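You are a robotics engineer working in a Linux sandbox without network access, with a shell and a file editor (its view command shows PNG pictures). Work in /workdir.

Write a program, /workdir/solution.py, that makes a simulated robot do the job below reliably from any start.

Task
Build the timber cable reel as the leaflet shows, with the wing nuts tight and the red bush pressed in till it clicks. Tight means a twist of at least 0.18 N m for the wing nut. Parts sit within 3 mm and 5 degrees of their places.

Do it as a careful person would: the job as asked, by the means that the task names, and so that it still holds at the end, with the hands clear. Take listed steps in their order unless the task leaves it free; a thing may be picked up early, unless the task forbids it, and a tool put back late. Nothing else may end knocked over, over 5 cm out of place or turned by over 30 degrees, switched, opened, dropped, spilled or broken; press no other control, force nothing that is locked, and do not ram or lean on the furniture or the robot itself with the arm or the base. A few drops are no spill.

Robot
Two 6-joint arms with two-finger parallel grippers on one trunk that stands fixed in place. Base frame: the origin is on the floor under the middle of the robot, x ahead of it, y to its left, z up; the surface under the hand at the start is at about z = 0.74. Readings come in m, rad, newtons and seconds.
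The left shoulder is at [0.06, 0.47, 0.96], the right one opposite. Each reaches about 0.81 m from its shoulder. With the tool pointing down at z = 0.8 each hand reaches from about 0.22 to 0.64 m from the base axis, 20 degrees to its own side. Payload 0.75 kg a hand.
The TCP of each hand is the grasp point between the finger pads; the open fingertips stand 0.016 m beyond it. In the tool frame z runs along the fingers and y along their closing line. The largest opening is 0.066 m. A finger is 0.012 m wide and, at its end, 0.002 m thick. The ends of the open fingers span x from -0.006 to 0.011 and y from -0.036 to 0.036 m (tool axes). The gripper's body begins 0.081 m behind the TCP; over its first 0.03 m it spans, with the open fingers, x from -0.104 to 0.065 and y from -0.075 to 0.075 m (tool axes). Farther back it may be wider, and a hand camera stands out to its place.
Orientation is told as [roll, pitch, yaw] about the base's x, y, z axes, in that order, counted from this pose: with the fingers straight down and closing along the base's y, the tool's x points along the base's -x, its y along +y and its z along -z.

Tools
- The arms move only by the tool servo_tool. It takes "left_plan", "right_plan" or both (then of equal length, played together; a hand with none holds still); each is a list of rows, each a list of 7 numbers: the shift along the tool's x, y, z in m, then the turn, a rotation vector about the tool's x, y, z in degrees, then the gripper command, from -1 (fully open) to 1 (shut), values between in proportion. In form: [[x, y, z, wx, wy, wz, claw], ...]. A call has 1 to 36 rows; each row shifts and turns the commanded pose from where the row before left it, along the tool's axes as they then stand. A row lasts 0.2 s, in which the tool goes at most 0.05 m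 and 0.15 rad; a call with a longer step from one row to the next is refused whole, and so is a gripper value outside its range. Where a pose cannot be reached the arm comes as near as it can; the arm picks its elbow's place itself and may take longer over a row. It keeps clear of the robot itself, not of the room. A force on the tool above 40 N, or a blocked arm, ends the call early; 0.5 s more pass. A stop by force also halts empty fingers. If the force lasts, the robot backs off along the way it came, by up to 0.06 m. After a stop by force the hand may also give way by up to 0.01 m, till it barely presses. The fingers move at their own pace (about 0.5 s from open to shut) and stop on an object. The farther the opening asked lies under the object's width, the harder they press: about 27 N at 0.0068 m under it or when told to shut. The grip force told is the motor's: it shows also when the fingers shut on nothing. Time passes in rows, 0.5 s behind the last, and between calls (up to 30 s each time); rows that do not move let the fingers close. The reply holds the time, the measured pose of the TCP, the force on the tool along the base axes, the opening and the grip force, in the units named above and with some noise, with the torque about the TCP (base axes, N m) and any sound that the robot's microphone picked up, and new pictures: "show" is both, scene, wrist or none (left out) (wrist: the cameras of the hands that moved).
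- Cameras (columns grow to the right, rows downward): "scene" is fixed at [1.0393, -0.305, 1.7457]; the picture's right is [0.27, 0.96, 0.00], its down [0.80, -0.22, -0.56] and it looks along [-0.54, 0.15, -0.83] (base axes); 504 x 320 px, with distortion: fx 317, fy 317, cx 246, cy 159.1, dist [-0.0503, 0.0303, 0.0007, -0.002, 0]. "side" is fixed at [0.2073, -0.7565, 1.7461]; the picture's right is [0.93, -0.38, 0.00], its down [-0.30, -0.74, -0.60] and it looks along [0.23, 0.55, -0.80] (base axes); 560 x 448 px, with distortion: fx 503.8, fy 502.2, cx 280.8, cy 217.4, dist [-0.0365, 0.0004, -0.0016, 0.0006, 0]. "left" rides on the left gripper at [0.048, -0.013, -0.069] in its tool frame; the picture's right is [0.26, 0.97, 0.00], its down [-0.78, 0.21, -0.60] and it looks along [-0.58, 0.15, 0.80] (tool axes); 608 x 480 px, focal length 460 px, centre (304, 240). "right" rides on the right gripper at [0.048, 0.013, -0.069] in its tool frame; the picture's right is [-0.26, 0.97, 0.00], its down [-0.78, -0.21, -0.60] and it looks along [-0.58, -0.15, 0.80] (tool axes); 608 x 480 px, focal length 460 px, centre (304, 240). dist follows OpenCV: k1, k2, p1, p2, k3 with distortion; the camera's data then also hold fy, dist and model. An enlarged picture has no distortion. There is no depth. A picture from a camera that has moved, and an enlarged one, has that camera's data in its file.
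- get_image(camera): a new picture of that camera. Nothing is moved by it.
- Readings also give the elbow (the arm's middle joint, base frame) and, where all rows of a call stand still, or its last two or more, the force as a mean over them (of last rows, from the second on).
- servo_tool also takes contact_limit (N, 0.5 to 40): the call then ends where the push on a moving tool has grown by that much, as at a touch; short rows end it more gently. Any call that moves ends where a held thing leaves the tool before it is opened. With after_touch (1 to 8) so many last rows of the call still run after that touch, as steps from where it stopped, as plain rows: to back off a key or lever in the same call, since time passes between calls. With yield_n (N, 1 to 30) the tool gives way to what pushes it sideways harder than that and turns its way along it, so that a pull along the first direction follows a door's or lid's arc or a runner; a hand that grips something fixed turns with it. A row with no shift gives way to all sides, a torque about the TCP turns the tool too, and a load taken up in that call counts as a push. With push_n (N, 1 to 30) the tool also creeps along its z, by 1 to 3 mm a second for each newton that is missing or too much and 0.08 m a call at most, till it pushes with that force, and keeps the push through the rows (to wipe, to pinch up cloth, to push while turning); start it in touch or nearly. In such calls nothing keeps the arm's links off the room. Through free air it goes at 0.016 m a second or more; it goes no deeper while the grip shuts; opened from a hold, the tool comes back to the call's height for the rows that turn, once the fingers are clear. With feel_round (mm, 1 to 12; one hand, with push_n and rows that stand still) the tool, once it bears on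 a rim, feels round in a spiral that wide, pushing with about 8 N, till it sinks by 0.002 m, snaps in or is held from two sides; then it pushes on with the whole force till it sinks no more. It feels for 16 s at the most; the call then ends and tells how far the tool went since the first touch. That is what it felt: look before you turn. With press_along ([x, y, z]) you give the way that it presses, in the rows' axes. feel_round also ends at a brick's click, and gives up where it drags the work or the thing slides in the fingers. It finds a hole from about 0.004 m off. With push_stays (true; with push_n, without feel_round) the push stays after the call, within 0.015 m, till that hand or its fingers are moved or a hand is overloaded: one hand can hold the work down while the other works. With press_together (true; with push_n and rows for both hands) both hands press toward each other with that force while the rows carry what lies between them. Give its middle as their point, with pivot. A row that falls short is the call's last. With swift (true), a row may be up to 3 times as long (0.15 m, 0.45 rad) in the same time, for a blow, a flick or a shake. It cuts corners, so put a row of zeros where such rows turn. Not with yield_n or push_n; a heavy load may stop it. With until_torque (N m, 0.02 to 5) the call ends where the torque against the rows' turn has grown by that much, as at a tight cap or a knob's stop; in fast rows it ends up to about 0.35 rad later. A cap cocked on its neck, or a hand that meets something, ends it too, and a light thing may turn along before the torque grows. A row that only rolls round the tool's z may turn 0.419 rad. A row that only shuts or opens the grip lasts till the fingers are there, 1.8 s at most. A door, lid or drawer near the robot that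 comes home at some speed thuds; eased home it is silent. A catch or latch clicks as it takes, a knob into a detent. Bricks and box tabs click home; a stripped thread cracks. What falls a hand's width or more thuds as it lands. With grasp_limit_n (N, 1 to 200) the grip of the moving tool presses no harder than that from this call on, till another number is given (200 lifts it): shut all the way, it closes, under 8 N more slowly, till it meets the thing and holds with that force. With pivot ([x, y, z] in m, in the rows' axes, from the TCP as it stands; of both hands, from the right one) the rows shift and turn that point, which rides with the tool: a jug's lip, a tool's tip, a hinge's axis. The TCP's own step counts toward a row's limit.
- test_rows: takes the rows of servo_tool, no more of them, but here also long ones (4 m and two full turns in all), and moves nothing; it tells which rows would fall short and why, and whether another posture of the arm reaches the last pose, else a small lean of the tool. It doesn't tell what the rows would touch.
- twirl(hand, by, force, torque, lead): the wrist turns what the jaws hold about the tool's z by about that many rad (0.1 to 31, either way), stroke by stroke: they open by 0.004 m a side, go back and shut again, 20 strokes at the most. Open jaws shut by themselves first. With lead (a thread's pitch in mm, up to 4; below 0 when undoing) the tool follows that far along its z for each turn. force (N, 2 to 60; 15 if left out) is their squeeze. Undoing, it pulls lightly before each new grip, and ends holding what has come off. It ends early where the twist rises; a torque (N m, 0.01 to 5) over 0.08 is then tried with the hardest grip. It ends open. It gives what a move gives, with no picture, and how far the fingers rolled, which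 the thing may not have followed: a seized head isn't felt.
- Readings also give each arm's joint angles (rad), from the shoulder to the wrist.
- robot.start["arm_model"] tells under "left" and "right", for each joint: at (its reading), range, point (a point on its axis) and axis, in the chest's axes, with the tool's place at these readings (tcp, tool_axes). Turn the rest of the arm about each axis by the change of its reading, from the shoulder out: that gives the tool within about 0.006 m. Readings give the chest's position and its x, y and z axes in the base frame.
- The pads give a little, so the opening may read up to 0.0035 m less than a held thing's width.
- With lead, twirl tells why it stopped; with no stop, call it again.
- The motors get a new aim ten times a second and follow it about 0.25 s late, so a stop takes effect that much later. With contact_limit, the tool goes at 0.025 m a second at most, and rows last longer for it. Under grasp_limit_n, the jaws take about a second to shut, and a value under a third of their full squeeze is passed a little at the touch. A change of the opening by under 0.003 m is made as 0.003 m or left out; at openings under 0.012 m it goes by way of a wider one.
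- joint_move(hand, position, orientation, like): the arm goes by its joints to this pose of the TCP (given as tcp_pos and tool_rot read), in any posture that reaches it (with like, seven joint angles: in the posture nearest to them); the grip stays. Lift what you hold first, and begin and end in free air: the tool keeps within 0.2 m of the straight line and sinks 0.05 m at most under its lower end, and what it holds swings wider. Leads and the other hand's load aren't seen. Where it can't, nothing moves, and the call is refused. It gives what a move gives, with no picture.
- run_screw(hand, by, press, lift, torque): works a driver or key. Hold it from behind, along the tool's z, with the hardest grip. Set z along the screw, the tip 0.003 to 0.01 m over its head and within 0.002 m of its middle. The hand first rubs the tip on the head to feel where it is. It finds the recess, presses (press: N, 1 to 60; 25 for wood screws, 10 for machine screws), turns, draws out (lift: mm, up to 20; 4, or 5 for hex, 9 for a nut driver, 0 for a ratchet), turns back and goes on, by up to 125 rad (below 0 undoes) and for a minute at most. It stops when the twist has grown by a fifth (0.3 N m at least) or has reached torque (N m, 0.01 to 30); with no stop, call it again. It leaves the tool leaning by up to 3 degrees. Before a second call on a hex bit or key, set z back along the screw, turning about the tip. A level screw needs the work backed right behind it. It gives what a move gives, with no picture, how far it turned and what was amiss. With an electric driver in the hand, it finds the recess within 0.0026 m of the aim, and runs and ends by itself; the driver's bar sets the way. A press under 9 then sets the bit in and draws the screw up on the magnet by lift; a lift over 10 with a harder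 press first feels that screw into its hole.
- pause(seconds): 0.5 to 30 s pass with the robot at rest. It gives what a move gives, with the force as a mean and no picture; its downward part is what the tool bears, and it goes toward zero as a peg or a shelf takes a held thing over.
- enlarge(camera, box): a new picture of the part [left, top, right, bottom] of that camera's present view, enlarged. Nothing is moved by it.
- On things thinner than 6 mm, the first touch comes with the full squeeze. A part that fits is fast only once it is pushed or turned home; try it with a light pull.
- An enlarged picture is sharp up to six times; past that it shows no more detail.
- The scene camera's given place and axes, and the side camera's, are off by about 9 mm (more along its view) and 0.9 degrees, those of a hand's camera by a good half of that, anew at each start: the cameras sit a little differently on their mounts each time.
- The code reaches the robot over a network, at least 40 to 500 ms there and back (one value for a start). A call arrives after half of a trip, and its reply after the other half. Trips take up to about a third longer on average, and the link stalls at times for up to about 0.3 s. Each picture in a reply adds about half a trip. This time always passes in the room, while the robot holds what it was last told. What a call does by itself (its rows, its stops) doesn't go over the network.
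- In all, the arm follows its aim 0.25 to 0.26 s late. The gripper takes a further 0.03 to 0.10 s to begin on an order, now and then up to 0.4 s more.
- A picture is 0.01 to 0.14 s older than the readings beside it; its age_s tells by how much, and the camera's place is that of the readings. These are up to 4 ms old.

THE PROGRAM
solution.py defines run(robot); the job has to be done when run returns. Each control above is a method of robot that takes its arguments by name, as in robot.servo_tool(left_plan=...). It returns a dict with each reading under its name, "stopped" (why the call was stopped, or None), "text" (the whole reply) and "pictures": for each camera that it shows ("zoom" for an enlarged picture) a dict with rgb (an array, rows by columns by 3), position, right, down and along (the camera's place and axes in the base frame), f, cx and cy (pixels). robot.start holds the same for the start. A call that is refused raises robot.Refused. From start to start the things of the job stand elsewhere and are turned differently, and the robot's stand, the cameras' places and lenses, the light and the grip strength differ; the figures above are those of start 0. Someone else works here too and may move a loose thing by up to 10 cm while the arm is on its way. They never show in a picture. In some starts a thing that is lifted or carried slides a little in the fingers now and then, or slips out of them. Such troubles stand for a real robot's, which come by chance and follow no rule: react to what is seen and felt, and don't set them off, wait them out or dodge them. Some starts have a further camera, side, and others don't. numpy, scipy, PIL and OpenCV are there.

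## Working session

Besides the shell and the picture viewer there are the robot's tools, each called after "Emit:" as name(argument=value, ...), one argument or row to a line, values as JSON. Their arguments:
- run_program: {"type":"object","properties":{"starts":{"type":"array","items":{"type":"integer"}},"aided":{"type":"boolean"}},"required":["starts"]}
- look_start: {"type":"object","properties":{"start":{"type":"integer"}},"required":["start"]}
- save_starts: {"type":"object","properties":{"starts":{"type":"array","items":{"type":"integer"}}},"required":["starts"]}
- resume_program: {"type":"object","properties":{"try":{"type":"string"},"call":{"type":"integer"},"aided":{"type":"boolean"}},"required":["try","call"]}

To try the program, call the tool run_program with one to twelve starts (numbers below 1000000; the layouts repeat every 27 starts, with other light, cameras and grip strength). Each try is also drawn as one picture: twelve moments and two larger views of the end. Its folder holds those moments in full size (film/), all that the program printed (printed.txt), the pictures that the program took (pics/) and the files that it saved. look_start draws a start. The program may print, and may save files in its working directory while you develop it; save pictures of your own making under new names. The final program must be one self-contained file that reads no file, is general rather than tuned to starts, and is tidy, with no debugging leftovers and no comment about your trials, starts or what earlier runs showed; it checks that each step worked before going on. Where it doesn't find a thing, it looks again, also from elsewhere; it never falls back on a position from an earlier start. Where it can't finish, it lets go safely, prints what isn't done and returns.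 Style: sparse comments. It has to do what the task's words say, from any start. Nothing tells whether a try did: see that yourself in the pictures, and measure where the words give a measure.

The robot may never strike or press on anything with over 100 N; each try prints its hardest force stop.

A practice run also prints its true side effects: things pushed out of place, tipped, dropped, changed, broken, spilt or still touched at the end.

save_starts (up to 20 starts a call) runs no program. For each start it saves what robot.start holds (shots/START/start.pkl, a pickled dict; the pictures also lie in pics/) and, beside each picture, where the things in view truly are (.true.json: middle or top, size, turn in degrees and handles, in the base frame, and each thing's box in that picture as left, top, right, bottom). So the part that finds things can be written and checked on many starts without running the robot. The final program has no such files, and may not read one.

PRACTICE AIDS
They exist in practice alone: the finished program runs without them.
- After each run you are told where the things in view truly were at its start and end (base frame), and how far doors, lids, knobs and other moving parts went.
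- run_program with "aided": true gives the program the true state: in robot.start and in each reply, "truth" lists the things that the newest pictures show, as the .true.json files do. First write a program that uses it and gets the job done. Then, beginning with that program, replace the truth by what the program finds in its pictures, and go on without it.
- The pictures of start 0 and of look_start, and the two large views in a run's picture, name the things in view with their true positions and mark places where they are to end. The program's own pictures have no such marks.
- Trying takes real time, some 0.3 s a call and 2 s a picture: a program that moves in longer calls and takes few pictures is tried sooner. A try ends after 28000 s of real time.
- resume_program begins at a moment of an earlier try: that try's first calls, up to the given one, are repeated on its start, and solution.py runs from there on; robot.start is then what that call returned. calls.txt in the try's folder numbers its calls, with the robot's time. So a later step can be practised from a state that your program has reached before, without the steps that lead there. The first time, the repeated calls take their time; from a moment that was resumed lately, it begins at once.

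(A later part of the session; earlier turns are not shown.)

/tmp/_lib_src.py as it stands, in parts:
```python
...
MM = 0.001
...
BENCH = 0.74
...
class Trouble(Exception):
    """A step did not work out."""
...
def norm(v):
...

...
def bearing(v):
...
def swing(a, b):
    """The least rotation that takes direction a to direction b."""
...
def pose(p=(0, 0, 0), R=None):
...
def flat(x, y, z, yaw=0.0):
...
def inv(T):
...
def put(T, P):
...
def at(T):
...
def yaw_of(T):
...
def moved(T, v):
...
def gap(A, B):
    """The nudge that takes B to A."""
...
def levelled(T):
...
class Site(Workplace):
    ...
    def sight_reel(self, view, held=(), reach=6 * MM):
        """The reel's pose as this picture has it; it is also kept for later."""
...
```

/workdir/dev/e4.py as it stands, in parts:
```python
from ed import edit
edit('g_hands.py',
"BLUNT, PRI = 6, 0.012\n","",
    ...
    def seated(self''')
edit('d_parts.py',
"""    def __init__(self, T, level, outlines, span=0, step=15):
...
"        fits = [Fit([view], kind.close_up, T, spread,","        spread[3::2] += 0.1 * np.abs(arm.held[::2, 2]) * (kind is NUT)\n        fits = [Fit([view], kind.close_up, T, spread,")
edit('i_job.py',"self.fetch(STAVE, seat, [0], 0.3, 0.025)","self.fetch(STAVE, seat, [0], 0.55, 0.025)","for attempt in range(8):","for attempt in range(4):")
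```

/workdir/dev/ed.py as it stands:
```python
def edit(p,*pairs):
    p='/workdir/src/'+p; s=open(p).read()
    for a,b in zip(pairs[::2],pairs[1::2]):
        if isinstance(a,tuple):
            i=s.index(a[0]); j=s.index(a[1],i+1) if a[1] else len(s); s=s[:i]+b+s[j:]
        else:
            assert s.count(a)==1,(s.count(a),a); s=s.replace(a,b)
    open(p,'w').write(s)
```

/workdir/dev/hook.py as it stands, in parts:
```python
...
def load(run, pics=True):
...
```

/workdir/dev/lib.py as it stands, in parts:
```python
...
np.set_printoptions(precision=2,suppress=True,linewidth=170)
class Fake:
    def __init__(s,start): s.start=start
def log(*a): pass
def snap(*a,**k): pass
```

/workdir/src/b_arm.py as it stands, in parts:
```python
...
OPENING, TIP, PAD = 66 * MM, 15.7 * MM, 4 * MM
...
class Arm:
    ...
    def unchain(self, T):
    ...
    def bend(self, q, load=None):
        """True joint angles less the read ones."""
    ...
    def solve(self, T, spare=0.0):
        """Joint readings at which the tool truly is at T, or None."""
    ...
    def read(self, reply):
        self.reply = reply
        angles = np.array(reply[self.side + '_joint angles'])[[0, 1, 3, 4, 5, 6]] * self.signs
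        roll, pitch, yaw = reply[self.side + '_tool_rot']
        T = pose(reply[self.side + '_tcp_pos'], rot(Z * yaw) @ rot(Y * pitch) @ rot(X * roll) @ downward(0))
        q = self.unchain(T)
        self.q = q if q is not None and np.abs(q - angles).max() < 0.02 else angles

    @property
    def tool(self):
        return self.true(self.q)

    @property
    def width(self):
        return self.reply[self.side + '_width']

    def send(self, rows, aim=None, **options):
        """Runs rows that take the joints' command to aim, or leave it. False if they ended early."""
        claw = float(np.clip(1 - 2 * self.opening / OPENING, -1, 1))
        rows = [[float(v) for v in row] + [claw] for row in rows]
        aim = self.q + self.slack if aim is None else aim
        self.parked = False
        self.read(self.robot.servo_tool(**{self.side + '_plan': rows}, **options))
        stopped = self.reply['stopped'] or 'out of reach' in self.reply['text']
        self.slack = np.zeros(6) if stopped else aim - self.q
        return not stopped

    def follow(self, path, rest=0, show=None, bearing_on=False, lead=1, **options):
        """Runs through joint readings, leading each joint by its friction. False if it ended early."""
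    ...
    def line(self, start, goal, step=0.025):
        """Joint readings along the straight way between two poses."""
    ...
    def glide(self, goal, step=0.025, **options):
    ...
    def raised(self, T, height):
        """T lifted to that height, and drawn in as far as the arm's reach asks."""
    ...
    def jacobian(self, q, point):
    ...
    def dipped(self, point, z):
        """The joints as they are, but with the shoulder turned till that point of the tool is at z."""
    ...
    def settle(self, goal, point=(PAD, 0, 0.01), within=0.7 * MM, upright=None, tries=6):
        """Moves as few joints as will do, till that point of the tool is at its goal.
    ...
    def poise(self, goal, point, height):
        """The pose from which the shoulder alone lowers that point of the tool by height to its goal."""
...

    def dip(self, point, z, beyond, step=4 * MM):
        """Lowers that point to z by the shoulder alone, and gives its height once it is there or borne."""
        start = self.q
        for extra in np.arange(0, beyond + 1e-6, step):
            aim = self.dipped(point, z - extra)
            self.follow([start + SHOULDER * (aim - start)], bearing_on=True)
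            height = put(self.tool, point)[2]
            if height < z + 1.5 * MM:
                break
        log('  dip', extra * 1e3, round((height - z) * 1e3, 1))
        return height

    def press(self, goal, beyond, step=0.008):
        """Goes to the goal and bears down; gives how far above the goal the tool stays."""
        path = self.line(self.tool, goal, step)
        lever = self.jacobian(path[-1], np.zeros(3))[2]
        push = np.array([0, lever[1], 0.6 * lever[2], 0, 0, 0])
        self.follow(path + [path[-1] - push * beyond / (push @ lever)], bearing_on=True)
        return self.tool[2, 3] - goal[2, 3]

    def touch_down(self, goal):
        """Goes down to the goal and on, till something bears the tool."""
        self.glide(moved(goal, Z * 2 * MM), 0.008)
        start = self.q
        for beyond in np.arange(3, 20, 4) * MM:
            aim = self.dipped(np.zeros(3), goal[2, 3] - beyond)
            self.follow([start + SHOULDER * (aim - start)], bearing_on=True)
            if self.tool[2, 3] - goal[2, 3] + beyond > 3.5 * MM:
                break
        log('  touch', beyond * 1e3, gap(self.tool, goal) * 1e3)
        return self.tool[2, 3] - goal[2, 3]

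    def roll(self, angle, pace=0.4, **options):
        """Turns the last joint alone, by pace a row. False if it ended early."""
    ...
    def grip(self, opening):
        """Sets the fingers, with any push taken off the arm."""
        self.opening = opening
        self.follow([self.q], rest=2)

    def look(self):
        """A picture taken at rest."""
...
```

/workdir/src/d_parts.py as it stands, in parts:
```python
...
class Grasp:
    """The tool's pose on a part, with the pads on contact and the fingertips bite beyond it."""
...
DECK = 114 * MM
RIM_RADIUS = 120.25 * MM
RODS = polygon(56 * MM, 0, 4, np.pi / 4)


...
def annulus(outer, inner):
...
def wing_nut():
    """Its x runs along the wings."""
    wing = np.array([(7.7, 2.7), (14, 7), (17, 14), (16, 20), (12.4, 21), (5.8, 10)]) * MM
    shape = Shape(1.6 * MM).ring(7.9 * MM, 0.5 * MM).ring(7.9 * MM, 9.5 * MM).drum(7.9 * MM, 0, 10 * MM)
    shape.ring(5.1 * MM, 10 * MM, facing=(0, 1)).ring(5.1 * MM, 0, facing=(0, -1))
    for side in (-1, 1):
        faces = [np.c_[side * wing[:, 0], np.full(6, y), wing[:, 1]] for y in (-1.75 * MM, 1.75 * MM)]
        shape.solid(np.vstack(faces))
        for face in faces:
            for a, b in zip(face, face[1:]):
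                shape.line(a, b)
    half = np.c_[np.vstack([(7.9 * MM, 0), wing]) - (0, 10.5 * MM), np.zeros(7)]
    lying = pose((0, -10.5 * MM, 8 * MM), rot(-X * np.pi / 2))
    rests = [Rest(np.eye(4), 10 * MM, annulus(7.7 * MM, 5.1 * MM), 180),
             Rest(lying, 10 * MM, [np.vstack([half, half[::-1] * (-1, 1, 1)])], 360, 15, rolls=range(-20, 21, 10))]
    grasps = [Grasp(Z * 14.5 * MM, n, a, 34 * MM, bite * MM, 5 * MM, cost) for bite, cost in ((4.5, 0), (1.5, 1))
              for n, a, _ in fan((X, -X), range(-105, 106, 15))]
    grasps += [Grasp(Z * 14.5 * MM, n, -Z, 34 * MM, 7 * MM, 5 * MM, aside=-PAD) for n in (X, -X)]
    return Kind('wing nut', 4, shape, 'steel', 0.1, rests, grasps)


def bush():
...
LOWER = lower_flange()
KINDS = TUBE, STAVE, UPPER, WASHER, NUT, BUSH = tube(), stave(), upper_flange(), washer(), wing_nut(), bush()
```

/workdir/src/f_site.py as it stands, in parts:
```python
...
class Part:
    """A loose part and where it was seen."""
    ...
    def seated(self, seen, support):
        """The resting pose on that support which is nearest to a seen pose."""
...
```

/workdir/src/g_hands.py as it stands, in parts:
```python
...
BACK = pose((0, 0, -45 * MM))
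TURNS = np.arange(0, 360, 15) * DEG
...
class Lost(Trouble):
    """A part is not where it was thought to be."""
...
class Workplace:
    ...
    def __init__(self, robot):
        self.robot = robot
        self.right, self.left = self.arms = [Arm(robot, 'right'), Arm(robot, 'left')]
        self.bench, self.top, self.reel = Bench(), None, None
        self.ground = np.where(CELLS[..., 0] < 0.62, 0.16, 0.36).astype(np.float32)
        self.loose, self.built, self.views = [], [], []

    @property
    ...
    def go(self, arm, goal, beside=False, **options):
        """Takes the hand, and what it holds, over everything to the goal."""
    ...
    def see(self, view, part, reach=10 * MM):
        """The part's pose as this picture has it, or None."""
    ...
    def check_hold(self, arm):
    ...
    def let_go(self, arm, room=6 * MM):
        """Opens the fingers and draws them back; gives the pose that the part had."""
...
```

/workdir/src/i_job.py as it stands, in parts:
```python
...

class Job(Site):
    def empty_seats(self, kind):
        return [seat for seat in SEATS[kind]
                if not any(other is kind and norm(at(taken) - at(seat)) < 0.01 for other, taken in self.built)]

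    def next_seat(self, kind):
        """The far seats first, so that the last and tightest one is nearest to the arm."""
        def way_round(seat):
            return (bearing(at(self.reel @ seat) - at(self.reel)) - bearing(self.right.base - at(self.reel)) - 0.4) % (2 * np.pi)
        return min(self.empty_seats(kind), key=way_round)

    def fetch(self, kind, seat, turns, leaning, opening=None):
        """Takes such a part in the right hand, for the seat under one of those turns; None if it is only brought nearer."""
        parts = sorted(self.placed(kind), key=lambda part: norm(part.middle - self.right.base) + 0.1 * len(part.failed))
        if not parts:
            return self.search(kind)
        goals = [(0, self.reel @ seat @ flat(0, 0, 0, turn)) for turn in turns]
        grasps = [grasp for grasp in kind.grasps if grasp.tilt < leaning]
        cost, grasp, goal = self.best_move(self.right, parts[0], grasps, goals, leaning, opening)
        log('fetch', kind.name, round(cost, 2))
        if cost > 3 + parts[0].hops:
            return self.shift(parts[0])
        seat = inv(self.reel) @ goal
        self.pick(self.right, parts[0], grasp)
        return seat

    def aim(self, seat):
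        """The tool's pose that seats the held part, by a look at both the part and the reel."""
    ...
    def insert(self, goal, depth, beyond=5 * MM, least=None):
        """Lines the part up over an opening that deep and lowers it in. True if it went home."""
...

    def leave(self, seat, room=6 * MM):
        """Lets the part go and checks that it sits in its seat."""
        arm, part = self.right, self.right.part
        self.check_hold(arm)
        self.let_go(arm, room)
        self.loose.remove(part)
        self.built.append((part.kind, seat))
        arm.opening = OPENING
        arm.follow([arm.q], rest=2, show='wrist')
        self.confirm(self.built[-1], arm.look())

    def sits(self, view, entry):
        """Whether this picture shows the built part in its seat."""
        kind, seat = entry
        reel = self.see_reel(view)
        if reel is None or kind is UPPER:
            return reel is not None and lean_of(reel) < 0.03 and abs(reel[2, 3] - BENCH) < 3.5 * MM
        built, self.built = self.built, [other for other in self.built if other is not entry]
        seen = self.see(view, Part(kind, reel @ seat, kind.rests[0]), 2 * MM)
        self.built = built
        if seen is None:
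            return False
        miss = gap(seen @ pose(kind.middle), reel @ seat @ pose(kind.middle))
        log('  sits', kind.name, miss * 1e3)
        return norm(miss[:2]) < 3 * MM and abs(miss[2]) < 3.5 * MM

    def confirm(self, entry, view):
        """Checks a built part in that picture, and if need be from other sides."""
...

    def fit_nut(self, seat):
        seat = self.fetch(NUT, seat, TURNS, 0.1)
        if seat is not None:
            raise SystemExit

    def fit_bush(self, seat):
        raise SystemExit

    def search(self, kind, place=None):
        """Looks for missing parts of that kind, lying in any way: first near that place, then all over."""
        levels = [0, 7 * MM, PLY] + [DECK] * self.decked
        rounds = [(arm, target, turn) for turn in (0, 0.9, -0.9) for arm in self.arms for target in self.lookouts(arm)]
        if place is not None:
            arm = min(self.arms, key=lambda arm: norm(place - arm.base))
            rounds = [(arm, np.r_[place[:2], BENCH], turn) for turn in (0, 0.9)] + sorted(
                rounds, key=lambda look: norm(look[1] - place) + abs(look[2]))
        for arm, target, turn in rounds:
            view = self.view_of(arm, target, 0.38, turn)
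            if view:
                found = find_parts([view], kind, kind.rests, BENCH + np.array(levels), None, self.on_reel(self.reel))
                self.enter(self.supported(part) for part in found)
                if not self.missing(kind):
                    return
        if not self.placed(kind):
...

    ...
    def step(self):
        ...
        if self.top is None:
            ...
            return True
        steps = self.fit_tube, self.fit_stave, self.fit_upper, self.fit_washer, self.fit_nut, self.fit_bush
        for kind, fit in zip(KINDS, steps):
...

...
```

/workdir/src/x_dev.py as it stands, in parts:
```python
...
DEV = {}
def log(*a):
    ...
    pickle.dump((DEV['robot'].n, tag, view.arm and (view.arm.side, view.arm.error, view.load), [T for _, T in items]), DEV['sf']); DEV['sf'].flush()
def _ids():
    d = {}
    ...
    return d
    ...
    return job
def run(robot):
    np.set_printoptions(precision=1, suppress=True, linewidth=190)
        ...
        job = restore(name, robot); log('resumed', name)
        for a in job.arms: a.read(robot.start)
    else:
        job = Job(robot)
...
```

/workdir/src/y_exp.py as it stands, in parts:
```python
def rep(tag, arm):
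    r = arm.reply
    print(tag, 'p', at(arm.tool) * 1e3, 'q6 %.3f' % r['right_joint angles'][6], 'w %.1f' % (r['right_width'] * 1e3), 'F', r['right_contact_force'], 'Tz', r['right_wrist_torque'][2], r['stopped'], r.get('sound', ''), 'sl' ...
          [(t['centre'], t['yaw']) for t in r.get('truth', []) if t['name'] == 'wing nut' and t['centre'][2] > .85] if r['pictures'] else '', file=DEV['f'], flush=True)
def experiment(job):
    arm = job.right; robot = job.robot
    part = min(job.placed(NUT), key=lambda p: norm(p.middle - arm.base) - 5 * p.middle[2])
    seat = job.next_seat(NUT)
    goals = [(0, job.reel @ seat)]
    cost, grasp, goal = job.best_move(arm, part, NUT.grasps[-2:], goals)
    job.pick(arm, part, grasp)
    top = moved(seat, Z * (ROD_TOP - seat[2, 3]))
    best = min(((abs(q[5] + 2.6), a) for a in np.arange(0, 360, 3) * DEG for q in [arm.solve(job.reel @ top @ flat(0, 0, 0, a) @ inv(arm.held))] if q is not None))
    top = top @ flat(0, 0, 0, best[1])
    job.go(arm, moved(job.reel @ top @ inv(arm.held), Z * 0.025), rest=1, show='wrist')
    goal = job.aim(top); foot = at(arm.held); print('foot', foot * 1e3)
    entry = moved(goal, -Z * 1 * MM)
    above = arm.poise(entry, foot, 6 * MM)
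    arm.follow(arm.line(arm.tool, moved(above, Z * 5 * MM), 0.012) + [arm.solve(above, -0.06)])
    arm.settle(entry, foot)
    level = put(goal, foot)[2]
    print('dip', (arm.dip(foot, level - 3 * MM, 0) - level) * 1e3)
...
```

```bash
cd /workdir/dev && python3 - <<'E'
from ed import edit
edit('d_parts.py',"    grasps += [Grasp(Z * 14.5 * MM, n, -Z, 34 * MM, 7 * MM, 5 * MM, aside=-PAD) for n in (X, -X)]\n",
"    grasps += [Grasp(Z * 6 * MM, n, -Z, 16 * MM, 4 * MM, aside=-2 * MM) for n in (Y, -Y)]\n",
"wing_nut(), bush()\n","wing_nut(), bush()\nBY_BARREL = NUT.grasps[-2:]\nBY_WINGS = Grasp(Z * 14.5 * MM, X, -Z, 34 * MM, 6.5 * MM, 5 * MM, aside=-PAD)\n",
"RIM_RADIUS = 120.25 * MM\n","RIM_RADIUS = 120.25 * MM\nTHREAD, PITCH = 6.5 * MM, 1.25 * MM\n")
edit('b_arm.py',"        self.follow([self.q], rest=2)","        self.follow([self.q], rest=2, lead=0)",
"    def dip(self,",'''    def line_up(self, goal, point):
        """Brings that point of the tool to just above its goal."""
        above = self.poise(goal, point, 6 * MM)
        self.follow(self.line(self.tool, moved(above, Z * 5 * MM), 0.012) + [self.solve(above, -0.06)])
        self.settle(goal, point)

    def dip(self,''')
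edit('i_job.py','''        above = arm.poise(entry, foot, 6 * MM)
        arm.follow(arm.line(arm.tool, moved(above, Z * 5 * MM), 0.012) + [arm.solve(above, -0.06)])
        arm.settle(entry, foot)
''','''        arm.line_up(entry, foot)
''',
"leaning, opening=None):","leaning, opening=None, grasps=None):",
"for grasp in kind.grasps if grasp.tilt < leaning]","for grasp in grasps or kind.grasps if grasp.tilt < leaning]",
('    def fit_nut(','    def fit_bush('),'''    def start_nut(self, seat):
        """Sets the held nut on its rod and turns it till a light pull no longer lifts it."""
        arm = self.right
        seats = [moved(seat, Z * THREAD) @ flat(0, 0, 0, turn) for turn in TURNS]
        seat = min(seats, key=lambda seat: abs(arm.unchain(self.reel @ seat @ inv(arm.held))[5] + FIRST_TURN / 2))
        for _ in range(4):
            self.go(arm, moved(self.reel @ seat @ inv(arm.held), Z * 0.025), rest=1, show='wrist')
            goal, foot = self.aim(seat), at(arm.held)
            arm.line_up(goal, foot)
            level = put(goal, foot)[2]
            height = arm.dip(foot, level - 2.5 * MM, 0)
            log('  on rod', (height - level) * 1e3, foot * 1e3)
            arm.roll(FIRST_TURN, 0.3, until_torque=0.2, show='wrist')
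            rep('started', arm)
            self.check_hold(arm)
            start, height = arm.q, put(arm.tool, foot)[2]
            arm.follow([arm.dipped(foot, height + 8 * MM)], bearing_on=True)
            rep('pulled', arm)
            if put(arm.tool, foot)[2] < height + 3 * MM:
                arm.follow([start], lead=0)
                return
            arm.glide(moved(arm.tool, Z * 0.015), 0.01)
        raise Trouble('the wing nut does not take the thread')

    def wind(self, nut, left):
        """Runs a started nut down by its wing tips, stroke by stroke, till it is tight. It has that far to go."""
        arm = self.right
        for _ in range(20):
            arm.grip(BY_WINGS.opening)
            back = min((bearing(put(inv(arm.tool), at(arm.tool) + nut.T[:3, 0] * side)) - np.pi / 2 + arm.q[5] + 2.7) % (2 * np.pi)
                       for side in (-1, 1))
            arm.roll(back - 2.7 - arm.q[5], show='wrist')
            rep('back', arm)
            seen = self.see(arm.look(), nut, 4 * MM)
            if seen is None:
                raise Lost(nut, nut.middle)
            nut.T = nut.seated(seen, BENCH + DECK + 4 * MM + max(left, 0))
            goal = min((nut.T @ flat(0, 0, 0, turn) @ BY_WINGS.T for turn in (0, np.pi)), key=lambda T: norm(gap(T, arm.tool)))
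            arm.settle(goal, within=1.2 * MM, upright=1.5 * MM, tries=4)
            arm.grip(0)
            rep('shut', arm)
            start = arm.q[5]
            tight = not arm.roll(2.7 - start, 0.2, until_torque=0.15)
            rep('turned %.1f' % (left * 1e3), arm)
            nut.T = nut.T @ flat(0, 0, 0, start - arm.q[5])
            left -= (arm.q[5] - start) / (2 * np.pi) * PITCH
            if tight:
                return

    def fit_nut(self, seat):
        if self.fetch(NUT, seat, TURNS, 0.1, grasps=BY_BARREL) is not None:
            arm = self.right
            self.start_nut(seat)
            nut, arm.part, arm.load = arm.part, None, 0.0
            nut.T, nut.rest = levelled(arm.tool @ arm.held), NUT.rests[0]
            self.wind(nut, THREAD - FIRST_TURN / (2 * np.pi) * PITCH)

''',"\n\nclass Job(Site):","\nFIRST_TURN = 5.0\n\n\nclass Job(Site):")
E
cd /workdir; python3 - <<'E'
s=open('/workdir/src/y_exp.py').read()
rep=s[:s.index('def experiment')]
x=open('/workdir/src/x_dev.py').read()
x=x.replace("def _ids():",rep.replace("print(tag","log('   ', tag").replace(", file=DEV['f'], flush=True","").replace("(t['centre'], t['yaw'])","(t['centre'], t['tilt'], t['yaw'])")+"def _ids():")
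open('/workdir/src/x_dev.py','w').write(x)
open('/workdir/src/y_exp.py','w').write('''def experiment(job):
    arm = job.right
    job.fit_nut(job.next_seat(NUT))
    print(arm.reply['text'][-500:])
    arm.send([np.zeros(6)] * 3); rep('rest', arm)
    if arm.q[5] > 2.2:
        arm.grip(0.044); arm.roll(-np.pi); arm.grip(0); rep('shut', arm)
    for k in range(16):
        arm.roll(0.03, show='wrist' if k % 4 == 3 else 'none'); rep('more', arm)
        if arm.reply['right_wrist_torque'][2] > 0.55 or arm.width < 0.03: break
    arm.grip(0.044); arm.send([np.zeros(6)], show='wrist'); rep('open', arm)
''')
E
./mk.sh src/x_dev.py src/y_exp.py
```

```text
(no output)
```

Emit:
resume_program(
  try="014_start0",
  call=567,
  aided=true,
)

```text
start 0: the program ran to its end; ended at 1321 s after 95 calls; force stops 0; side effects: none; picture: runs/019_start0/film.png
truly, at the start (base frame, m): lower flange middle [0.445, -0.088, 0.803], turned -9.0 degrees; spindle tube middle [0.594, -0.295, 0.797], turned -57.0 degrees; upper flange middle [0.575, -0.482, 0.756], turned -167.0 degrees; stave middle [0.485, 0.107, 0.796], turned -90.0 degrees; stave middle [0.485, 0.159, 0.796], turned -90.0 degrees; stave middle [0.485, 0.211, 0.796], turned -90.0 degrees; stave middle [0.485, 0.263, 0.796], turned -90.0 degrees; stave middle [0.58, 0.107, 0.796], turned -90.0 degrees; stave middle [0.58, 0.159, 0.796], turned -90.0 degrees; stave middle [0.58, 0.211, 0.796], turned -90.0 degrees; stave middle [0.58, 0.263, 0.796], turned -90.0 degrees; thick washer middle [0.325, 0.095, 0.758], turned -90.0 degrees; thick washer middle [0.325, 0.155, 0.758], turned -90.0 degrees; thick washer middle [0.325, 0.215, 0.758], turned -90.0 degrees; thick washer middle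 [0.325, 0.275, 0.758], turned -90.0 degrees; wing nut middle [0.301, 0.355, 0.748], turned 60.0 degrees
truly, at the end (base frame, m): lower flange middle [0.404, -0.179, 0.803], turned 0.0 degrees; spindle tube middle [0.404, -0.179, 0.804], turned -58.0 degrees; upper flange middle [0.405, -0.179, 0.854], turned -180.0 degrees; stave middle [0.376, -0.245, 0.797], turned -113.0 degrees; stave middle [0.378, -0.112, 0.797], turned 112.0 degrees; stave middle [0.471, -0.207, 0.797], turned -22.0 degrees; stave middle [0.432, -0.113, 0.797], turned 68.0 degrees; stave middle [0.338, -0.151, 0.797], turned 157.0 degrees; thick washer middle [0.444, -0.219, 0.856], turned -70.0 degrees; thick washer middle [0.444, -0.14, 0.856], turned -72.0 degrees; thick washer middle [0.365, -0.14, 0.856], turned -92.0 degrees; thick washer middle [0.365, -0.218, 0.856], turned -102.0 degrees; wing nut middle [0.301, 0.355, 0.748], turned 60.0 degrees; wing nut middle [0.444, -0.219, 0.868], turned -81.0 degrees; wing nut middle [0.433, 0.378, 0.748], turned 82.0 degrees; wing nut middle [0.534, 0.35, 0.748], turned -72.0 degrees
key [ 642.7 -548.9] 1149.8
/workdir/runs/014_start0/ck/0567_0.6426_-0.5491.pkl
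tact_force: [3.7, 2.3, 2.5]
right_wrist_torque: [-0.18, 0.26, -0.2]
right_width: 0.0326
right_grasp_force: 27.0
right_joint angles: [0.579, 0.447, 0.0, 1.548, 0.01, 1.134, 0.302]
right_elbow: [0.214, -0.37, 1.2049]
right joints allow a turn about the tool's z of: [2.793, -3.316]
chest position: [-0.0, 0.0002, 0.9599]
chest axes: [[1.0, 0.0, 0.0001], [0.0, 1.0, 0.0], [-0.0001, 0.0, 1.0]]
stopped in row 5 (right hand): the torque grew by the amount asked; the commanded pose is now the measured one
built 14 calls 662 pics 18 cpu 4 clock 1320.5
```

```bash
cd /workdir && cat runs/019_start0/dbg.txt | cut -c1-200
```

```text
567 1150 resumed /workdir/runs/014_start0/ck/0567_0.6426_-0.5491.pkl
567 1150 fetch wing nut 0.29
567 1150 pick right wing nut [356.5 -88.6 854. ] tilt 0 q [0.9 0.5 1.4 0.  1.2 1.4]
569 1158   see wing nut 0.76 140 [ 1.2 -0.7 -0.6  2.6 -0.8 25.1]
572 1161   settle 2 [ 0.8  0.7  1.6  8.9  0.2 -1.6] -1.6
574 1163   settle 1 [ 0.2 -0.   0.8 -1.   5.2  1.1] -0.8
575 1165   grip 15.0 26.6 [-0.2  0.  -0.8  1.  -5.2 -1.1]
578 1175   held [0.89, 0.87, 0.84, 0.85, 0.65] 97 [-0.5  0.1 -0.3  0.4 -0.   2.1]
578 1175   reel 0.88 65 [ -0.   -0.2   0.2  -0.1   1.4 -14.7]
579 1176   settle 0 [ 0.2  0.2  0.  -1.2  3.2  2.7] 4.5
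580 1177   dip 0.0 2.8
580 1177   on rod 0.3291761813999372 [ 2.   0.1 16.3]
581 1181     started p [ 440.1 -220.2  880.2] q6 2.400 w 15.0 F [1.0, 0.3, 10.1] Tz 0.07 None  sl [ 8.  18.1 -1.  -2.2 -2.9 13. ] [([0.443, -0.216, 0.874], 0, -105.0)]
582 1182     pulled p [ 439.8 -220.2  880.5] q6 2.402 w 15.0 F [10.2, 8.2, -8.9] Tz 0.03 None  sl [  2.1 -27.6  -6.2  -2.    2.8   1.7] 
585 1188     back p [ 438.9 -221.3  879.1] q6 -2.307 w 44.0 F [-1.0, 0.2, -2.2] Tz -0.02 None  sl [ 3.1  0.5 -5.6 -6.4  2.7 -1.5] [([0.443, -0.217, 0.874], 0, -105.0)]
585 1188   see wing nut 0.86 126 [ 0.2 -0.2  0.1  2.1  1.7 12.2]
587 1190   settle 2 [ -0.6   0.1  -1.    3.8  -6.  -10.2] 1.0
588 1192     shut p [ 441.2 -218.8  888.7] q6 -2.330 w 32.6 F [-5.9, -3.7, -2.5] Tz -0.01 None  sl [ 0.5 -0.4  2.4 -1.6 -3.4  1. ] 
589 1197     turned 5.5 p [ 441.  -217.8  888.3] q6 2.691 w 32.6 F [-1.7, -1.5, 0.0] Tz 0.08 None  sl [-1.7 -2.4  4.4 -1.2 -3.9 10. ] 
591 1201     back p [ 441.6 -217.1  889.7] q6 -0.436 w 43.6 F [-0.4, -0.4, -2.2] Tz 0.02 None  sl [-0.2  0.3  4.6 -0.8 -2.9 -6. ] [([0.443, -0.217, 0.873], 0, -33.0)]
591 1201   see wing nut 0.89 143 [-0.2 -0.1 -0.1 -1.3 -1.1  4.8]
593 1203   settle 2 [-1.3 -0.4 -0.3  2.3 -1.3  0.8] 0.3
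594 1204     shut p [ 441.3 -218.3  886.4] q6 -0.440 w 32.6 F [1.9, 0.3, 0.2] Tz -0.03 None  sl [-0.7  0.3 -0.9  0.   0.6 -0.7] 
595 1209     turned 4.5 p [ 440.2 -219.7  885.7] q6 2.684 w 32.6 F [4.6, 3.0, 0.9] Tz 0.08 None  sl [ 1.8  1.  -4.5 -3.1 -2.4 13.3] 
597 1212     back p [ 439.5 -220.3  886. ] q6 -0.461 w 43.6 F [-1.7, -0.8, -2.7] Tz 0.02 None  sl [-0.1  0.7 -0.1  0.9 -4.7 -6.6] [([0.443, -0.217, 0.873], 0, 148.0)]
597 1212   see wing nut 0.92 141 [ 0.1 -0.4  0.2 -1.6 -1.9 -2.7]
599 1214   settle 2 [-0.9 -0.3 -0.5 -0.9 -0.7  3.4] 0.5
600 1216     shut p [ 441.5 -218.4  886.1] q6 -0.452 w 32.6 F [6.9, 4.4, 0.4] Tz 0.05 None  sl [-0.2  0.6 -1.  -1.4  3.1 -1.6] 
601 1220     turned 3.9 p [ 441.2 -219.5  885.8] q6 2.690 w 32.6 F [1.1, 1.0, 0.5] Tz 0.07 None  sl [ 1.   1.7 -3.9 -0.5  3.2  8.3] 
603 1223     back p [ 441.7 -218.5  885.7] q6 -0.450 w 43.6 F [3.8, 2.4, 0.0] Tz -0.04 None  sl [ -0.1   0.2  -0.8  -2.9   6.  -12.7] [([0.444, -0.216, 0.872], 0, -33.0)]
603 1223   see wing nut 0.92 139 [ 1.   0.4  0.3  0.8 -1.2 -9.7]
603 1223   settle 0 [-0.1 -0.2 -0.7 -6.9  2.9 -1.9] 0.7
604 1225     shut p [ 441.8 -218.6  885.8] q6 -0.454 w 32.6 F [4.4, 2.2, 0.3] Tz 0.11 None  sl [ 0.3  0.   0.3 -0.  -0.4  1.3] 
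605 1229     turned 3.3 p [ 441.7 -218.6  885.2] q6 2.698 w 32.6 F [1.7, 0.9, 0.4] Tz 0.02 None  sl [-0.3 -0.2 -1.5  1.1  2.2  2.6] 
607 1233     back p [ 442.4 -218.1  885.2] q6 -0.429 w 43.6 F [2.4, 1.9, -0.5] Tz 0.04 None  sl [ -0.1   0.7  -1.3   0.    6.2 -15.7] [([0.444, -0.216, 0.871], 0, 147.0)]
607 1233   see wing nut 0.91 140 [ 0.  -0.2  0.3 -0.4 -2.5 -1.3]
611 1237   settle 4 [0.3 1.7 0.6 0.3 7.1 2.3] -0.6
612 1238     shut p [ 441.1 -220.1  883.8] q6 -0.433 w 32.6 F [1.2, 0.9, 0.4] Tz -0.03 None  sl [-0.2 -0.5  1.2 -2.  -1.6  0.7] 
613 1242     turned 2.6 p [ 440.9 -220.4  883.4] q6 2.695 w 32.6 F [0.2, -0.8, 0.3] Tz 0.01 None  sl [-1.3 -1.8  2.   1.6 -3.9  5.5] 
615 1246     back p [ 441.5 -220.7  884.5] q6 -0.435 w 44.4 F [-2.6, -2.8, -1.6] Tz 0.01 None  sl [  0.6   1.6   1.4   1.7  -1.2 -14.5] [([0.443, -0.22, 0.871], 0, -32.0)]
615 1246   see wing nut 0.9 140 [-1.7 -3.6  0.5 -0.7 -3.1 -0.2]
617 1248   settle 2 [ 0.3 -0.3 -1.2  6.6 -1.8 -5.8] 1.1
618 1249     shut p [ 440.3 -221.8  884.9] q6 -0.456 w 32.6 F [1.2, 0.5, -0.4] Tz 0.03 None  sl [ 0.7 -0.3  0.9 -0.5  0.3  0.9] 
619 1253     turned 2.0 p [ 440.  -222.1  884.3] q6 2.693 w 32.6 F [-0.5, -0.8, 0.4] Tz 0.05 None  sl [ 0.3 -1.5  0.7  1.  -1.   7.9] 
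621 1257     back p [ 440.4 -221.6  884.7] q6 -0.429 w 43.6 F [-0.1, 0.8, -0.4] Tz -0.04 None  sl [  0.2   1.   -0.2  -1.7   2.9 -13.8] [([0.443, -0.22, 0.87], 0, 148.0)]
621 1257   see wing nut 0.87 141 [-0.2  0.2  0.4 -0.5 -1.   2.8]
623 1259   settle 2 [-0.2 -0.3  1.5  0.8  4.1 -1.5] -1.5
624 1260     shut p [ 440.  -221.9  881.2] q6 -0.449 w 32.6 F [-0.8, -1.1, 0.8] Tz -0.06 None  sl [-0.5  1.  -3.1  2.   3.  -1.3] 
625 1266     turned 1.4 p [ 440.2 -221.6  880.7] q6 2.681 w 32.6 F [2.6, 1.8, -0.7] Tz 0.07 None  sl [-0.5 -0.2 -2.9  1.3  4.9 14.3] 
627 1270     back p [ 440.5 -221.6  880.8] q6 -0.457 w 43.6 F [2.7, 1.2, -0.4] Tz 0.05 None  sl [ 0.5 -0.1  0.5 -0.5  0.5 -7.6] [([0.443, -0.22, 0.87], 0, -32.0)]
627 1270   see wing nut 0.89 139 [ -0.1  -0.    0.4   0.3  -1.6 -10.4]
630 1273   settle 3 [-0.4  0.  -0.7  1.7  3.6  2. ] 0.7
631 1274     shut p [ 440.9 -220.9  884. ] q6 -0.445 w 32.6 F [-0.6, -0.7, -0.5] Tz 0.01 None  sl [-0.6  0.3  2.7 -1.4 -0.3 -0. ] 
632 1279     turned 0.8 p [ 441.2 -221.9  883.2] q6 2.690 w 32.6 F [-0.9, -0.8, 0.2] Tz 0.04 None  sl [0.7 0.1 0.2 0.9 2.4 9.2] 
634 1283     back p [ 442.  -221.5  883.7] q6 -0.449 w 43.6 F [-2.0, -1.6, -1.2] Tz -0.03 None  sl [ -0.    0.1   1.5   0.6   1.9 -10.2] [([0.444, -0.219, 0.869], 0, 148.0)]
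634 1283   see wing nut 0.88 141 [ 1.6  0.8  0.  -1.5 -1.4 -4.5]
636 1285   settle 2 [ 0.2 -0.5  1.2 -3.4  3.  -0.8] -1.2
637 1286     shut p [ 441.6 -220.7  880.6] q6 -0.450 w 32.6 F [-3.1, -2.8, 1.3] Tz -0.03 None  sl [ 0.3 -0.5  0.8  0.5 -1.2 -1.9] 
638 1292     turned 0.1 p [ 441.6 -220.7  880.1] q6 2.674 w 32.6 F [-2.4, -2.5, 0.4] Tz 0.13 None  sl [ 0.  -2.3  2.1  1.2 -2.6 23.5] 
640 1296     back p [ 442.3 -220.4  881.2] q6 -0.469 w 43.6 F [-3.8, -2.7, 0.2] Tz -0.01 None  sl [ 0.3  0.6  3.  -0.  -1.4 -7. ] [([0.444, -0.219, 0.868], 0, -30.0)]
640 1296   see wing nut 0.86 139 [-0.4 -0.1  0.3 -0.7 -2.5 26.4]
641 1297   settle 1 [ 0.3  0.1  0.3  0.7 -2.4  2.7] -0.3
642 1299     shut p [ 441.2 -221.4  881.4] q6 -0.492 w 32.6 F [-1.2, -0.6, 0.5] Tz 0.03 None  sl [ 0.5  0.1 -0.1 -0.   0.   0.5] 
643 1301     turned -0.5 p [ 441.4 -220.9  881.2] q6 0.302 w 32.6 F [3.7, 2.3, 2.5] Tz -0.2 stopped in row 5 (right hand): the torque grew by the amount asked; the commanded pose is now the measured o
644 1303     rest p [ 441.5 -220.9  881.2] q6 0.295 w 32.6 F [3.1, 1.9, 2.7] Tz -0.13 None  sl [ 0.2 -0.3  0.5 -0.1 -0.3  9.2] 
645 1304     more p [ 441.4 -221.   881.3] q6 0.293 w 32.6 F [-2.5, -1.7, 0.5] Tz 0.16 None  sl [ 0.2  0.3 -0.1 -0.1 -0.3 39.3] 
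646 1305     more p [ 441.4 -220.9  881.3] q6 0.307 w 32.6 F [-1.5, -1.7, -0.8] Tz 0.26 None  sl [-0.   0.2  0.1  0.  -0.2 57. ] 
647 1306     more p [ 441.4 -220.9  881.3] q6 0.333 w 32.6 F [0.3, -1.2, 0.3] Tz 0.28 None  sl [ 0.1 -0.9  1.8 -0.3 -2.6 61.2] 
648 1306     more p [ 441.4 -220.9  881.3] q6 0.361 w 32.6 F [-1.0, -1.6, 0.0] Tz 0.3 None  sl [-0.  -0.7  1.5  0.  -2.2 61. ] [([0.444, -0.219, 0.868], 0, -76.0)]
649 1308     more p [ 441.4 -220.9  881.3] q6 0.391 w 32.6 F [-1.5, -0.6, -0.6] Tz 0.3 None  sl [ 0.7 -0.1  0.5 -1.7 -0.8 64.4] 
650 1308     more p [ 441.3 -220.9  881.3] q6 0.415 w 32.6 F [-3.9, -1.0, -0.7] Tz 0.36 None  sl [ 0.6 -0.2  0.7 -1.8 -1.5 68.3] 
651 1309     more p [ 441.3 -220.9  881.3] q6 0.449 w 32.6 F [-2.7, -3.0, 0.4] Tz 0.4 None  sl [ 0.6 -0.6  1.3 -1.9 -2.4 66.4] 
652 1310     more p [ 441.4 -220.9  881.3] q6 0.475 w 32.6 F [-3.4, -3.1, 0.7] Tz 0.32 None  sl [ 0.6 -0.7  1.5 -1.5 -2.1 69.2] [([0.444, -0.219, 0.868], 0, -80.0)]
653 1311     more p [ 441.4 -220.9  881.3] q6 0.513 w 32.6 F [-4.9, -1.8, -0.6] Tz 0.3 None  sl [ 0.4 -0.4  1.1 -1.1 -1.6 61.9] 
654 1312     more p [ 441.4 -220.9  881.3] q6 0.543 w 32.3 F [-0.3, -1.6, 0.1] Tz 0.25 None  sl [ 0.5 -0.8  1.7 -1.3 -2.4 61. ] 
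655 1313     more p [ 441.4 -220.9  881.3] q6 0.578 w 32.3 F [0.6, -0.8, 0.2] Tz 0.24 None  sl [ 0.3 -0.6  1.3 -0.9 -1.9 56.7] 
656 1314     more p [ 441.2 -220.9  881.3] q6 0.611 w 32.3 F [-4.2, -3.7, 0.2] Tz 0.26 None  sl [ 0.4 -0.9  1.8 -1.7 -3.4 52.1] [([0.444, -0.219, 0.868], 0, -81.0)]
657 1315     more p [ 441.1 -220.7  881.3] q6 0.651 w 31.7 F [1.1, 0.7, 1.9] Tz 0.12 None  sl [-0.2 -0.7  1.6 -1.3 -2.9 43.3] 
658 1316     more p [ 441.2 -220.8  881.3] q6 0.672 w 31.9 F [-4.5, -3.5, 0.1] Tz 0.2 None  sl [-0.7 -1.4  2.8  0.7 -4.5 51. ] 
659 1317     more p [ 441.4 -221.1  881.3] q6 0.703 w 31.9 F [-4.5, -3.2, 0.2] Tz 0.18 None  sl [-0.  -1.3  2.5  1.  -4.2 50.5] 
660 1318     more p [ 441.8 -221.2  881.3] q6 0.738 w 31.7 F [-3.5, -2.6, -0.4] Tz 0.2 None  sl [ 1.1 -1.1  2.3 -0.3 -2.4 45.2] [([0.444, -0.219, 0.868], 0, -81.0)]
662 1320     open p [ 441.8 -220.7  881.3] q6 0.714 w 43.6 F [-1.8, -1.5, -0.5] Tz 0.04 None  sl [ 0.4 -1.1  1.8 -3.4 -1.1 25.8] [([0.444, -0.219, 0.868], 0, -81.0)]
```

```bash
cd /workdir && grep -h " grip " runs/01[0-4]*/dbg.txt | awk '{print $5}' | sort -n | uniq -c | awk '{printf "%s:%s ",$2,$1}' | cut -c1-900; echo; python3 - <<'E'
import sys; sys.path.insert(0,'/workdir/dev')
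from hook import load
import glob,collections
c=collections.Counter()
for run in ('014_start0','014_start22','013_start22'):
  L=load(run)
  for n,name,k,r in L:
    for key in r:
        if not key.startswith(('left','right','chest')): c[key]+=1
    t=r.get('text','')
    for l in t.split('\n'):
        if 'sound' in l or 'hear' in l or 'thud' in l: print(run,n,l,r.get('sound'))
print(c)
E
```

```text
26.3:1 26.4:1 26.6:5 26.7:8 26.8:4 26.9:8 27.0:7 27.1:6 27.2:7 27.3:3 27.4:1 27.5:2 27.6:3 27.9:1 32.2:2 32.3:1 32.4:3 32.5:1 32.6:6 32.7:16 32.8:10 32.9:18 33.0:18 33.1:20 33.2:15 33.3:15 33.4:8 33.5:5 33.6:1 33.8:1 

Counter({'stopped': 1835, 'text': 1835, 'truth': 1835, 'pictures': 1835, 'clock': 1829, 'taken': 6, 'arm_model': 3, 'stopped in row 1 (left hand)': 1, 'stopped in row 4 (right hand)': 1})
```

```bash
cd /workdir/dev && python3 - <<'E'
from ed import edit
edit('d_parts.py',"annulus(7.7 * MM, 5.1 * MM), 180),","annulus(7.7 * MM, 5.1 * MM), 180, play=range(-90, 90, 6)),",
"THREAD, PITCH = 6.5 * MM, 1.25 * MM","THREAD, PITCH = 6.7 * MM, 1.25 * MM")
edit('g_hands.py',"        self.loose, self.built, self.views = [], [], []","        self.loose, self.built, self.views = [], [], []\n        self.started = None")
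edit('b_arm.py',"    def send(self",'''    @property
    def twist(self):
        return self.reply[self.side + '_wrist_torque'][2]

    def send(self''',
('    def press(','    def touch_down('),'''    def borne_down(self, q, beyond):
        """The joints led past q by that much, so that the tool pushes straight down."""
        lever = self.jacobian(q, np.zeros(3))[2]
        push = np.array([0, lever[1], 0.6 * lever[2], 0, 0, 0])
        return q - push * beyond / (push @ lever)

    def press(self, goal, beyond, step=0.008):
        """Goes to the goal and bears down; gives how far above the goal the tool stays."""
        path = self.line(self.tool, goal, step)
        self.follow(path + [self.borne_down(path[-1], beyond)], bearing_on=True)
        return self.tool[2, 3] - goal[2, 3]

''')
edit('i_job.py',('    def leave(','    def sits('),'''    def leave(self, seat, room=6 * MM):
        """Lets the part go and checks that it sits in its seat."""
        arm, part = self.right, self.right.part
        self.check_hold(arm)
        self.let_go(arm, room)
        self.loose.remove(part)
        self.built.append((part.kind, seat))
        arm.opening = OPENING
        arm.follow([arm.q], rest=2, show='wrist')
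        self.confirm(self.built[-1], arm.look())

''',
('    def start_nut(','    def search('),'''    def start_nut(self, seat):
        """Sets the held nut on its rod and turns it till a light pull no longer lifts it."""
        arm = self.right
        seats = [moved(seat, Z * THREAD) @ flat(0, 0, 0, turn) for turn in TURNS]
        seat = min(seats, key=lambda seat: abs(arm.unchain(self.reel @ seat @ inv(arm.held))[5] + FIRST_TURN / 2))
        for _ in range(4):
            self.go(arm, moved(self.reel @ seat @ inv(arm.held), Z * 0.025), rest=1, show='wrist')
            goal, foot = self.aim(seat), at(arm.held)
            arm.line_up(goal, foot)
            height = arm.dip(foot, put(goal, foot)[2] - 2.5 * MM, 0)
            log('  on rod', (height - put(goal, foot)[2]) * 1e3, foot * 1e3)
            arm.roll(FIRST_TURN, 0.3, until_torque=0.2)
            rep('started', arm)
            self.check_hold(arm)
            start, height = arm.q, put(arm.tool, foot)[2]
            arm.follow([arm.dipped(foot, height + 8 * MM)], bearing_on=True)
            rep('pulled', arm)
            if put(arm.tool, foot)[2] < height + 3 * MM:
                arm.follow([start], lead=0)
                return flat(*at(seat)[:2], seat[2, 3] - FIRST_TURN * LEAD, yaw_of(inv(self.reel) @ arm.tool @ arm.held))
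            arm.glide(moved(arm.tool, Z * 0.015), 0.01)
        raise Trouble('the wing nut does not take the thread')

    def fit_nut(self, seat):
        if self.fetch(NUT, seat, TURNS, 0.1, grasps=BY_BARREL) is not None:
            self.started = self.start_nut(seat)
            self.loose.remove(self.right.part)
            self.let_go(self.right)
            self.built.append((NUT, seat))

    def by_wings(self, nut):
        """The tool's pose on the nut's wing tips that leaves the wrist the longest stroke."""
        poses = [nut.T @ flat(0, 0, 0, turn) @ BY_WINGS.T for turn in (0, np.pi)]
        return min(poses, key=lambda T: (self.right.unchain(T)[5] + WRIST_END) % (2 * np.pi))

    def wind(self):
        """Runs the started nut down by its wing tips, stroke by stroke, till it is tight."""
        arm, entry = self.right, self.built[-1]
        nut = Part(NUT, self.reel @ self.started, NUT.rests[0])
        arm.opening = BY_WINGS.opening
        self.go(arm, self.by_wings(nut) @ BACK, rest=1, show='wrist')
        view, drags = arm.look(), []
        self.built.remove(entry)
        try:
            nut.T = self.sight_reel(view, [(NUT.shape, nut.T)]) @ self.started
            for stroke in range(24):
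                seen = self.see(view, nut, 4 * MM)
                if seen is None:
                    raise Trouble('the wing nut is not seen on its rod')
                nut.T = nut.seated(seen, BENCH + max(self.started[2, 3], entry[1][2, 3]))
                goal = min((nut.T @ flat(0, 0, 0, turn) @ BY_WINGS.T for turn in (0, np.pi)), key=lambda T: norm(gap(T, arm.tool)))
                if not stroke:
                    arm.glide(goal, 0.015)
                arm.settle(goal, within=1.3 * MM, upright=1.8 * MM, tries=4)
                arm.grip(0)
                rep('shut', arm)
                start, tight = arm.q[5], False
                if abs(arm.width - BY_WINGS.width + 1.5 * MM) < 2 * MM:
                    if arm.roll(WRIST_END - start, 0.2, until_torque=0.15):
                        drags.append(arm.twist)
                    else:
                        tight = self.tighten() - np.median(drags + [0.06]) > 0.21
                    rep('turned %.1f' % ((self.started[2, 3] - entry[1][2, 3]) * 1e3), arm)
                turned = flat(0, 0, (start - arm.q[5]) * LEAD, start - arm.q[5])
                nut.T, self.started = nut.T @ turned, self.started @ turned
                arm.grip(BY_WINGS.opening)
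                if tight:
                    break
                arm.roll(arm.unchain(self.by_wings(nut))[5] - arm.bend(arm.q)[5] - arm.q[5], show='wrist')
                view = arm.look()
            else:
                raise Trouble('the wing nut does not come tight')
        finally:
            self.built.append(entry)
        self.started = None
        arm.glide(arm.raised(arm.tool @ BACK, 0), 0.015, rest=1, show='wrist')
        self.confirm(entry, arm.look())

    def tighten(self):
        """Turns on in small steps, till finger-tight or the fingers slip; gives the twist that was reached."""
        arm, twists = self.right, [0.0] * 3
        width, best = arm.width, 0.0
        while len(twists) < 16 and arm.q[5] < WRIST_END + 0.1 and arm.width > width - 0.5 * MM and best < 0.36:
            arm.roll(0.04)
            twists.append(arm.twist)
            best = max(best, np.mean(twists[-3:]))
        log('  tighten', twists, best)
        return best

    def fit_bush(self, seat):
        seat = self.fetch(BUSH, seat, TURNS, 0.3)
        if seat is not None:
            arm = self.right
            self.go(arm, moved(self.reel @ seat @ inv(arm.held), Z * 0.035), rest=1, show='wrist')
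            goal, foot = self.aim(seat), at(arm.held)
            arm.line_up(moved(goal, Z * 7 * MM), foot)
            level = put(goal, foot)[2]
            log('bush', (arm.dip(foot, level, 8 * MM) - level) * 1e3)
            arm.send([np.zeros(6)], show='wrist'); rep('dipped', arm)
            T = self.let_go(arm)
            arm.opening = 0.027
            goal = pose(put(self.reel @ seat, Z * 14.5 * MM) + Z * TIP - arm.tool[:3, :3] @ X * PAD, swing(arm.tool[:3, 2], -Z) @ arm.tool[:3, :3])
            arm.glide(moved(goal, Z * 0.015), rest=1, show='wrist'); rep('above', arm)
            arm.line_up(moved(goal, Z * 5 * MM), np.array([PAD, 0, TIP]))
            q = arm.solve(goal, -0.06); log(at(goal) * 1e3)
            arm.follow([q])
            for beyond in np.arange(10, 101, 10) * MM:
                arm.follow([arm.borne_down(q, beyond)], rest=2, bearing_on=True, show='wrist'); rep('press %d' % (beyond * 1e3), arm)
                log([l for l in arm.reply['text'].split('\\n') if not l.startswith(('left', 'right', 'chest', 'clock'))], arm.reply.get('right_mean force'), gap(arm.tool, goal) * 1e3)
                if 'click' in arm.reply['text'] or arm.reply['stopped']: break
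            arm.glide(moved(goal, Z * 0.04), rest=1, show='wrist'); rep('off', arm)
            raise SystemExit

''',"FIRST_TURN = 5.0\n","FIRST_TURN, WRIST_END, LEAD = 5.0, 2.7, PITCH / (2 * np.pi)\n",
'''        steps = self.fit_tube''','''        if self.started is not None:
            self.wind()
            return True
        steps = self.fit_tube''')
edit('x_dev.py',"t['name'] == 'wing nut' and","('nut' in t['name'] or 'bush' in t['name']) and","        for a in job.arms: a.read(robot.start)","        for a in job.arms: a.read(robot.start)\n        for k, v in Job(Fake(robot)).__dict__.items(): job.__dict__.setdefault(k, v)",
"def run(robot):","""class Fake:
    def __init__(s, robot):
        s.start = pickle.load(open('/workdir/shots/0/start.pkl', 'rb'))
def run(robot):""")
E
cd /workdir; ./mk.sh src/x_dev.py
```

```text
(no output)
```

Emit:
resume_program(
  try="014_start0",
  call=567,
  aided=true,
)

```text
start 0: the program ran to its end; ended at 1397 s after 127 calls; force stops 0; side effects: none; picture: runs/020_start0/film.png
truly, at the start (base frame, m): lower flange middle [0.445, -0.088, 0.803], turned -9.0 degrees; spindle tube middle [0.594, -0.295, 0.797], turned -57.0 degrees; upper flange middle [0.575, -0.482, 0.756], turned -167.0 degrees; stave middle [0.485, 0.107, 0.796], turned -90.0 degrees; stave middle [0.485, 0.159, 0.796], turned -90.0 degrees; stave middle [0.485, 0.211, 0.796], turned -90.0 degrees; stave middle [0.485, 0.263, 0.796], turned -90.0 degrees; stave middle [0.58, 0.107, 0.796], turned -90.0 degrees; stave middle [0.58, 0.159, 0.796], turned -90.0 degrees; stave middle [0.58, 0.211, 0.796], turned -90.0 degrees; stave middle [0.58, 0.263, 0.796], turned -90.0 degrees; thick washer middle [0.325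, 0.095, 0.758], turned -90.0 degrees; thick washer middle [0.325, 0.155, 0.758], turned -90.0 degrees; thick washer middle [0.325, 0.215, 0.758], turned -90.0 degrees; thick washer middle [0.325, 0.275, 0.758], turned -90.0 degrees; wing nut middle [0.301, 0.355, 0.748], turned 60.0 degrees
truly, at the end (base frame, m): lower flange middle [0.401, -0.178, 0.803], turned 0.0 degrees; spindle tube middle [0.402, -0.178, 0.804], turned -57.0 degrees; upper flange middle [0.402, -0.177, 0.854], turned -179.0 degrees; stave middle [0.374, -0.244, 0.797], turned -112.0 degrees; stave middle [0.469, -0.204, 0.797], turned -22.0 degrees; thick washer middle [0.442, -0.217, 0.856], turned -69.0 degrees; thick washer middle [0.441, -0.137, 0.856], turned -73.0 degrees; thick washer middle [0.362, -0.139, 0.856], turned -90.0 degrees; thick washer middle [0.362, -0.217, 0.856], turned -101.0 degrees; wing nut middle [0.441, -0.138, 0.874], turned -104.0 degrees; wing nut middle [0.441, -0.217, 0.868], turned -72.0 degrees; wing nut middle [0.433, 0.378, 0.748], turned 82.0 degrees; wing nut middle [0.534, 0.35, 0.748], turned -72.0 degrees; spindle bush middle [0.4, -0.687, 0.748], turned -91.0 degrees; leaflet middle [0.778, -0.088, 0.873], turned -88.0 degrees
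key [ 642.7 -548.9] 1149.8
/workdir/runs/014_start0/ck/0567_0.6426_-0.5491.pkl
epped
    return step()
  File "solution.py", line 2112, in step
    self.wind()
    ~~~~~~~~~^^
  File "solution.py", line 2005, in wind
    self.built.remove(entry)
    ~~~~~~~~~~~~~~~~~^^^^^^^
ValueError: The truth value of an array with more than one element is ambiguous. Use a.any() or a.all()

built 16 calls 694 pics 18 cpu 8 clock 1397.0
```

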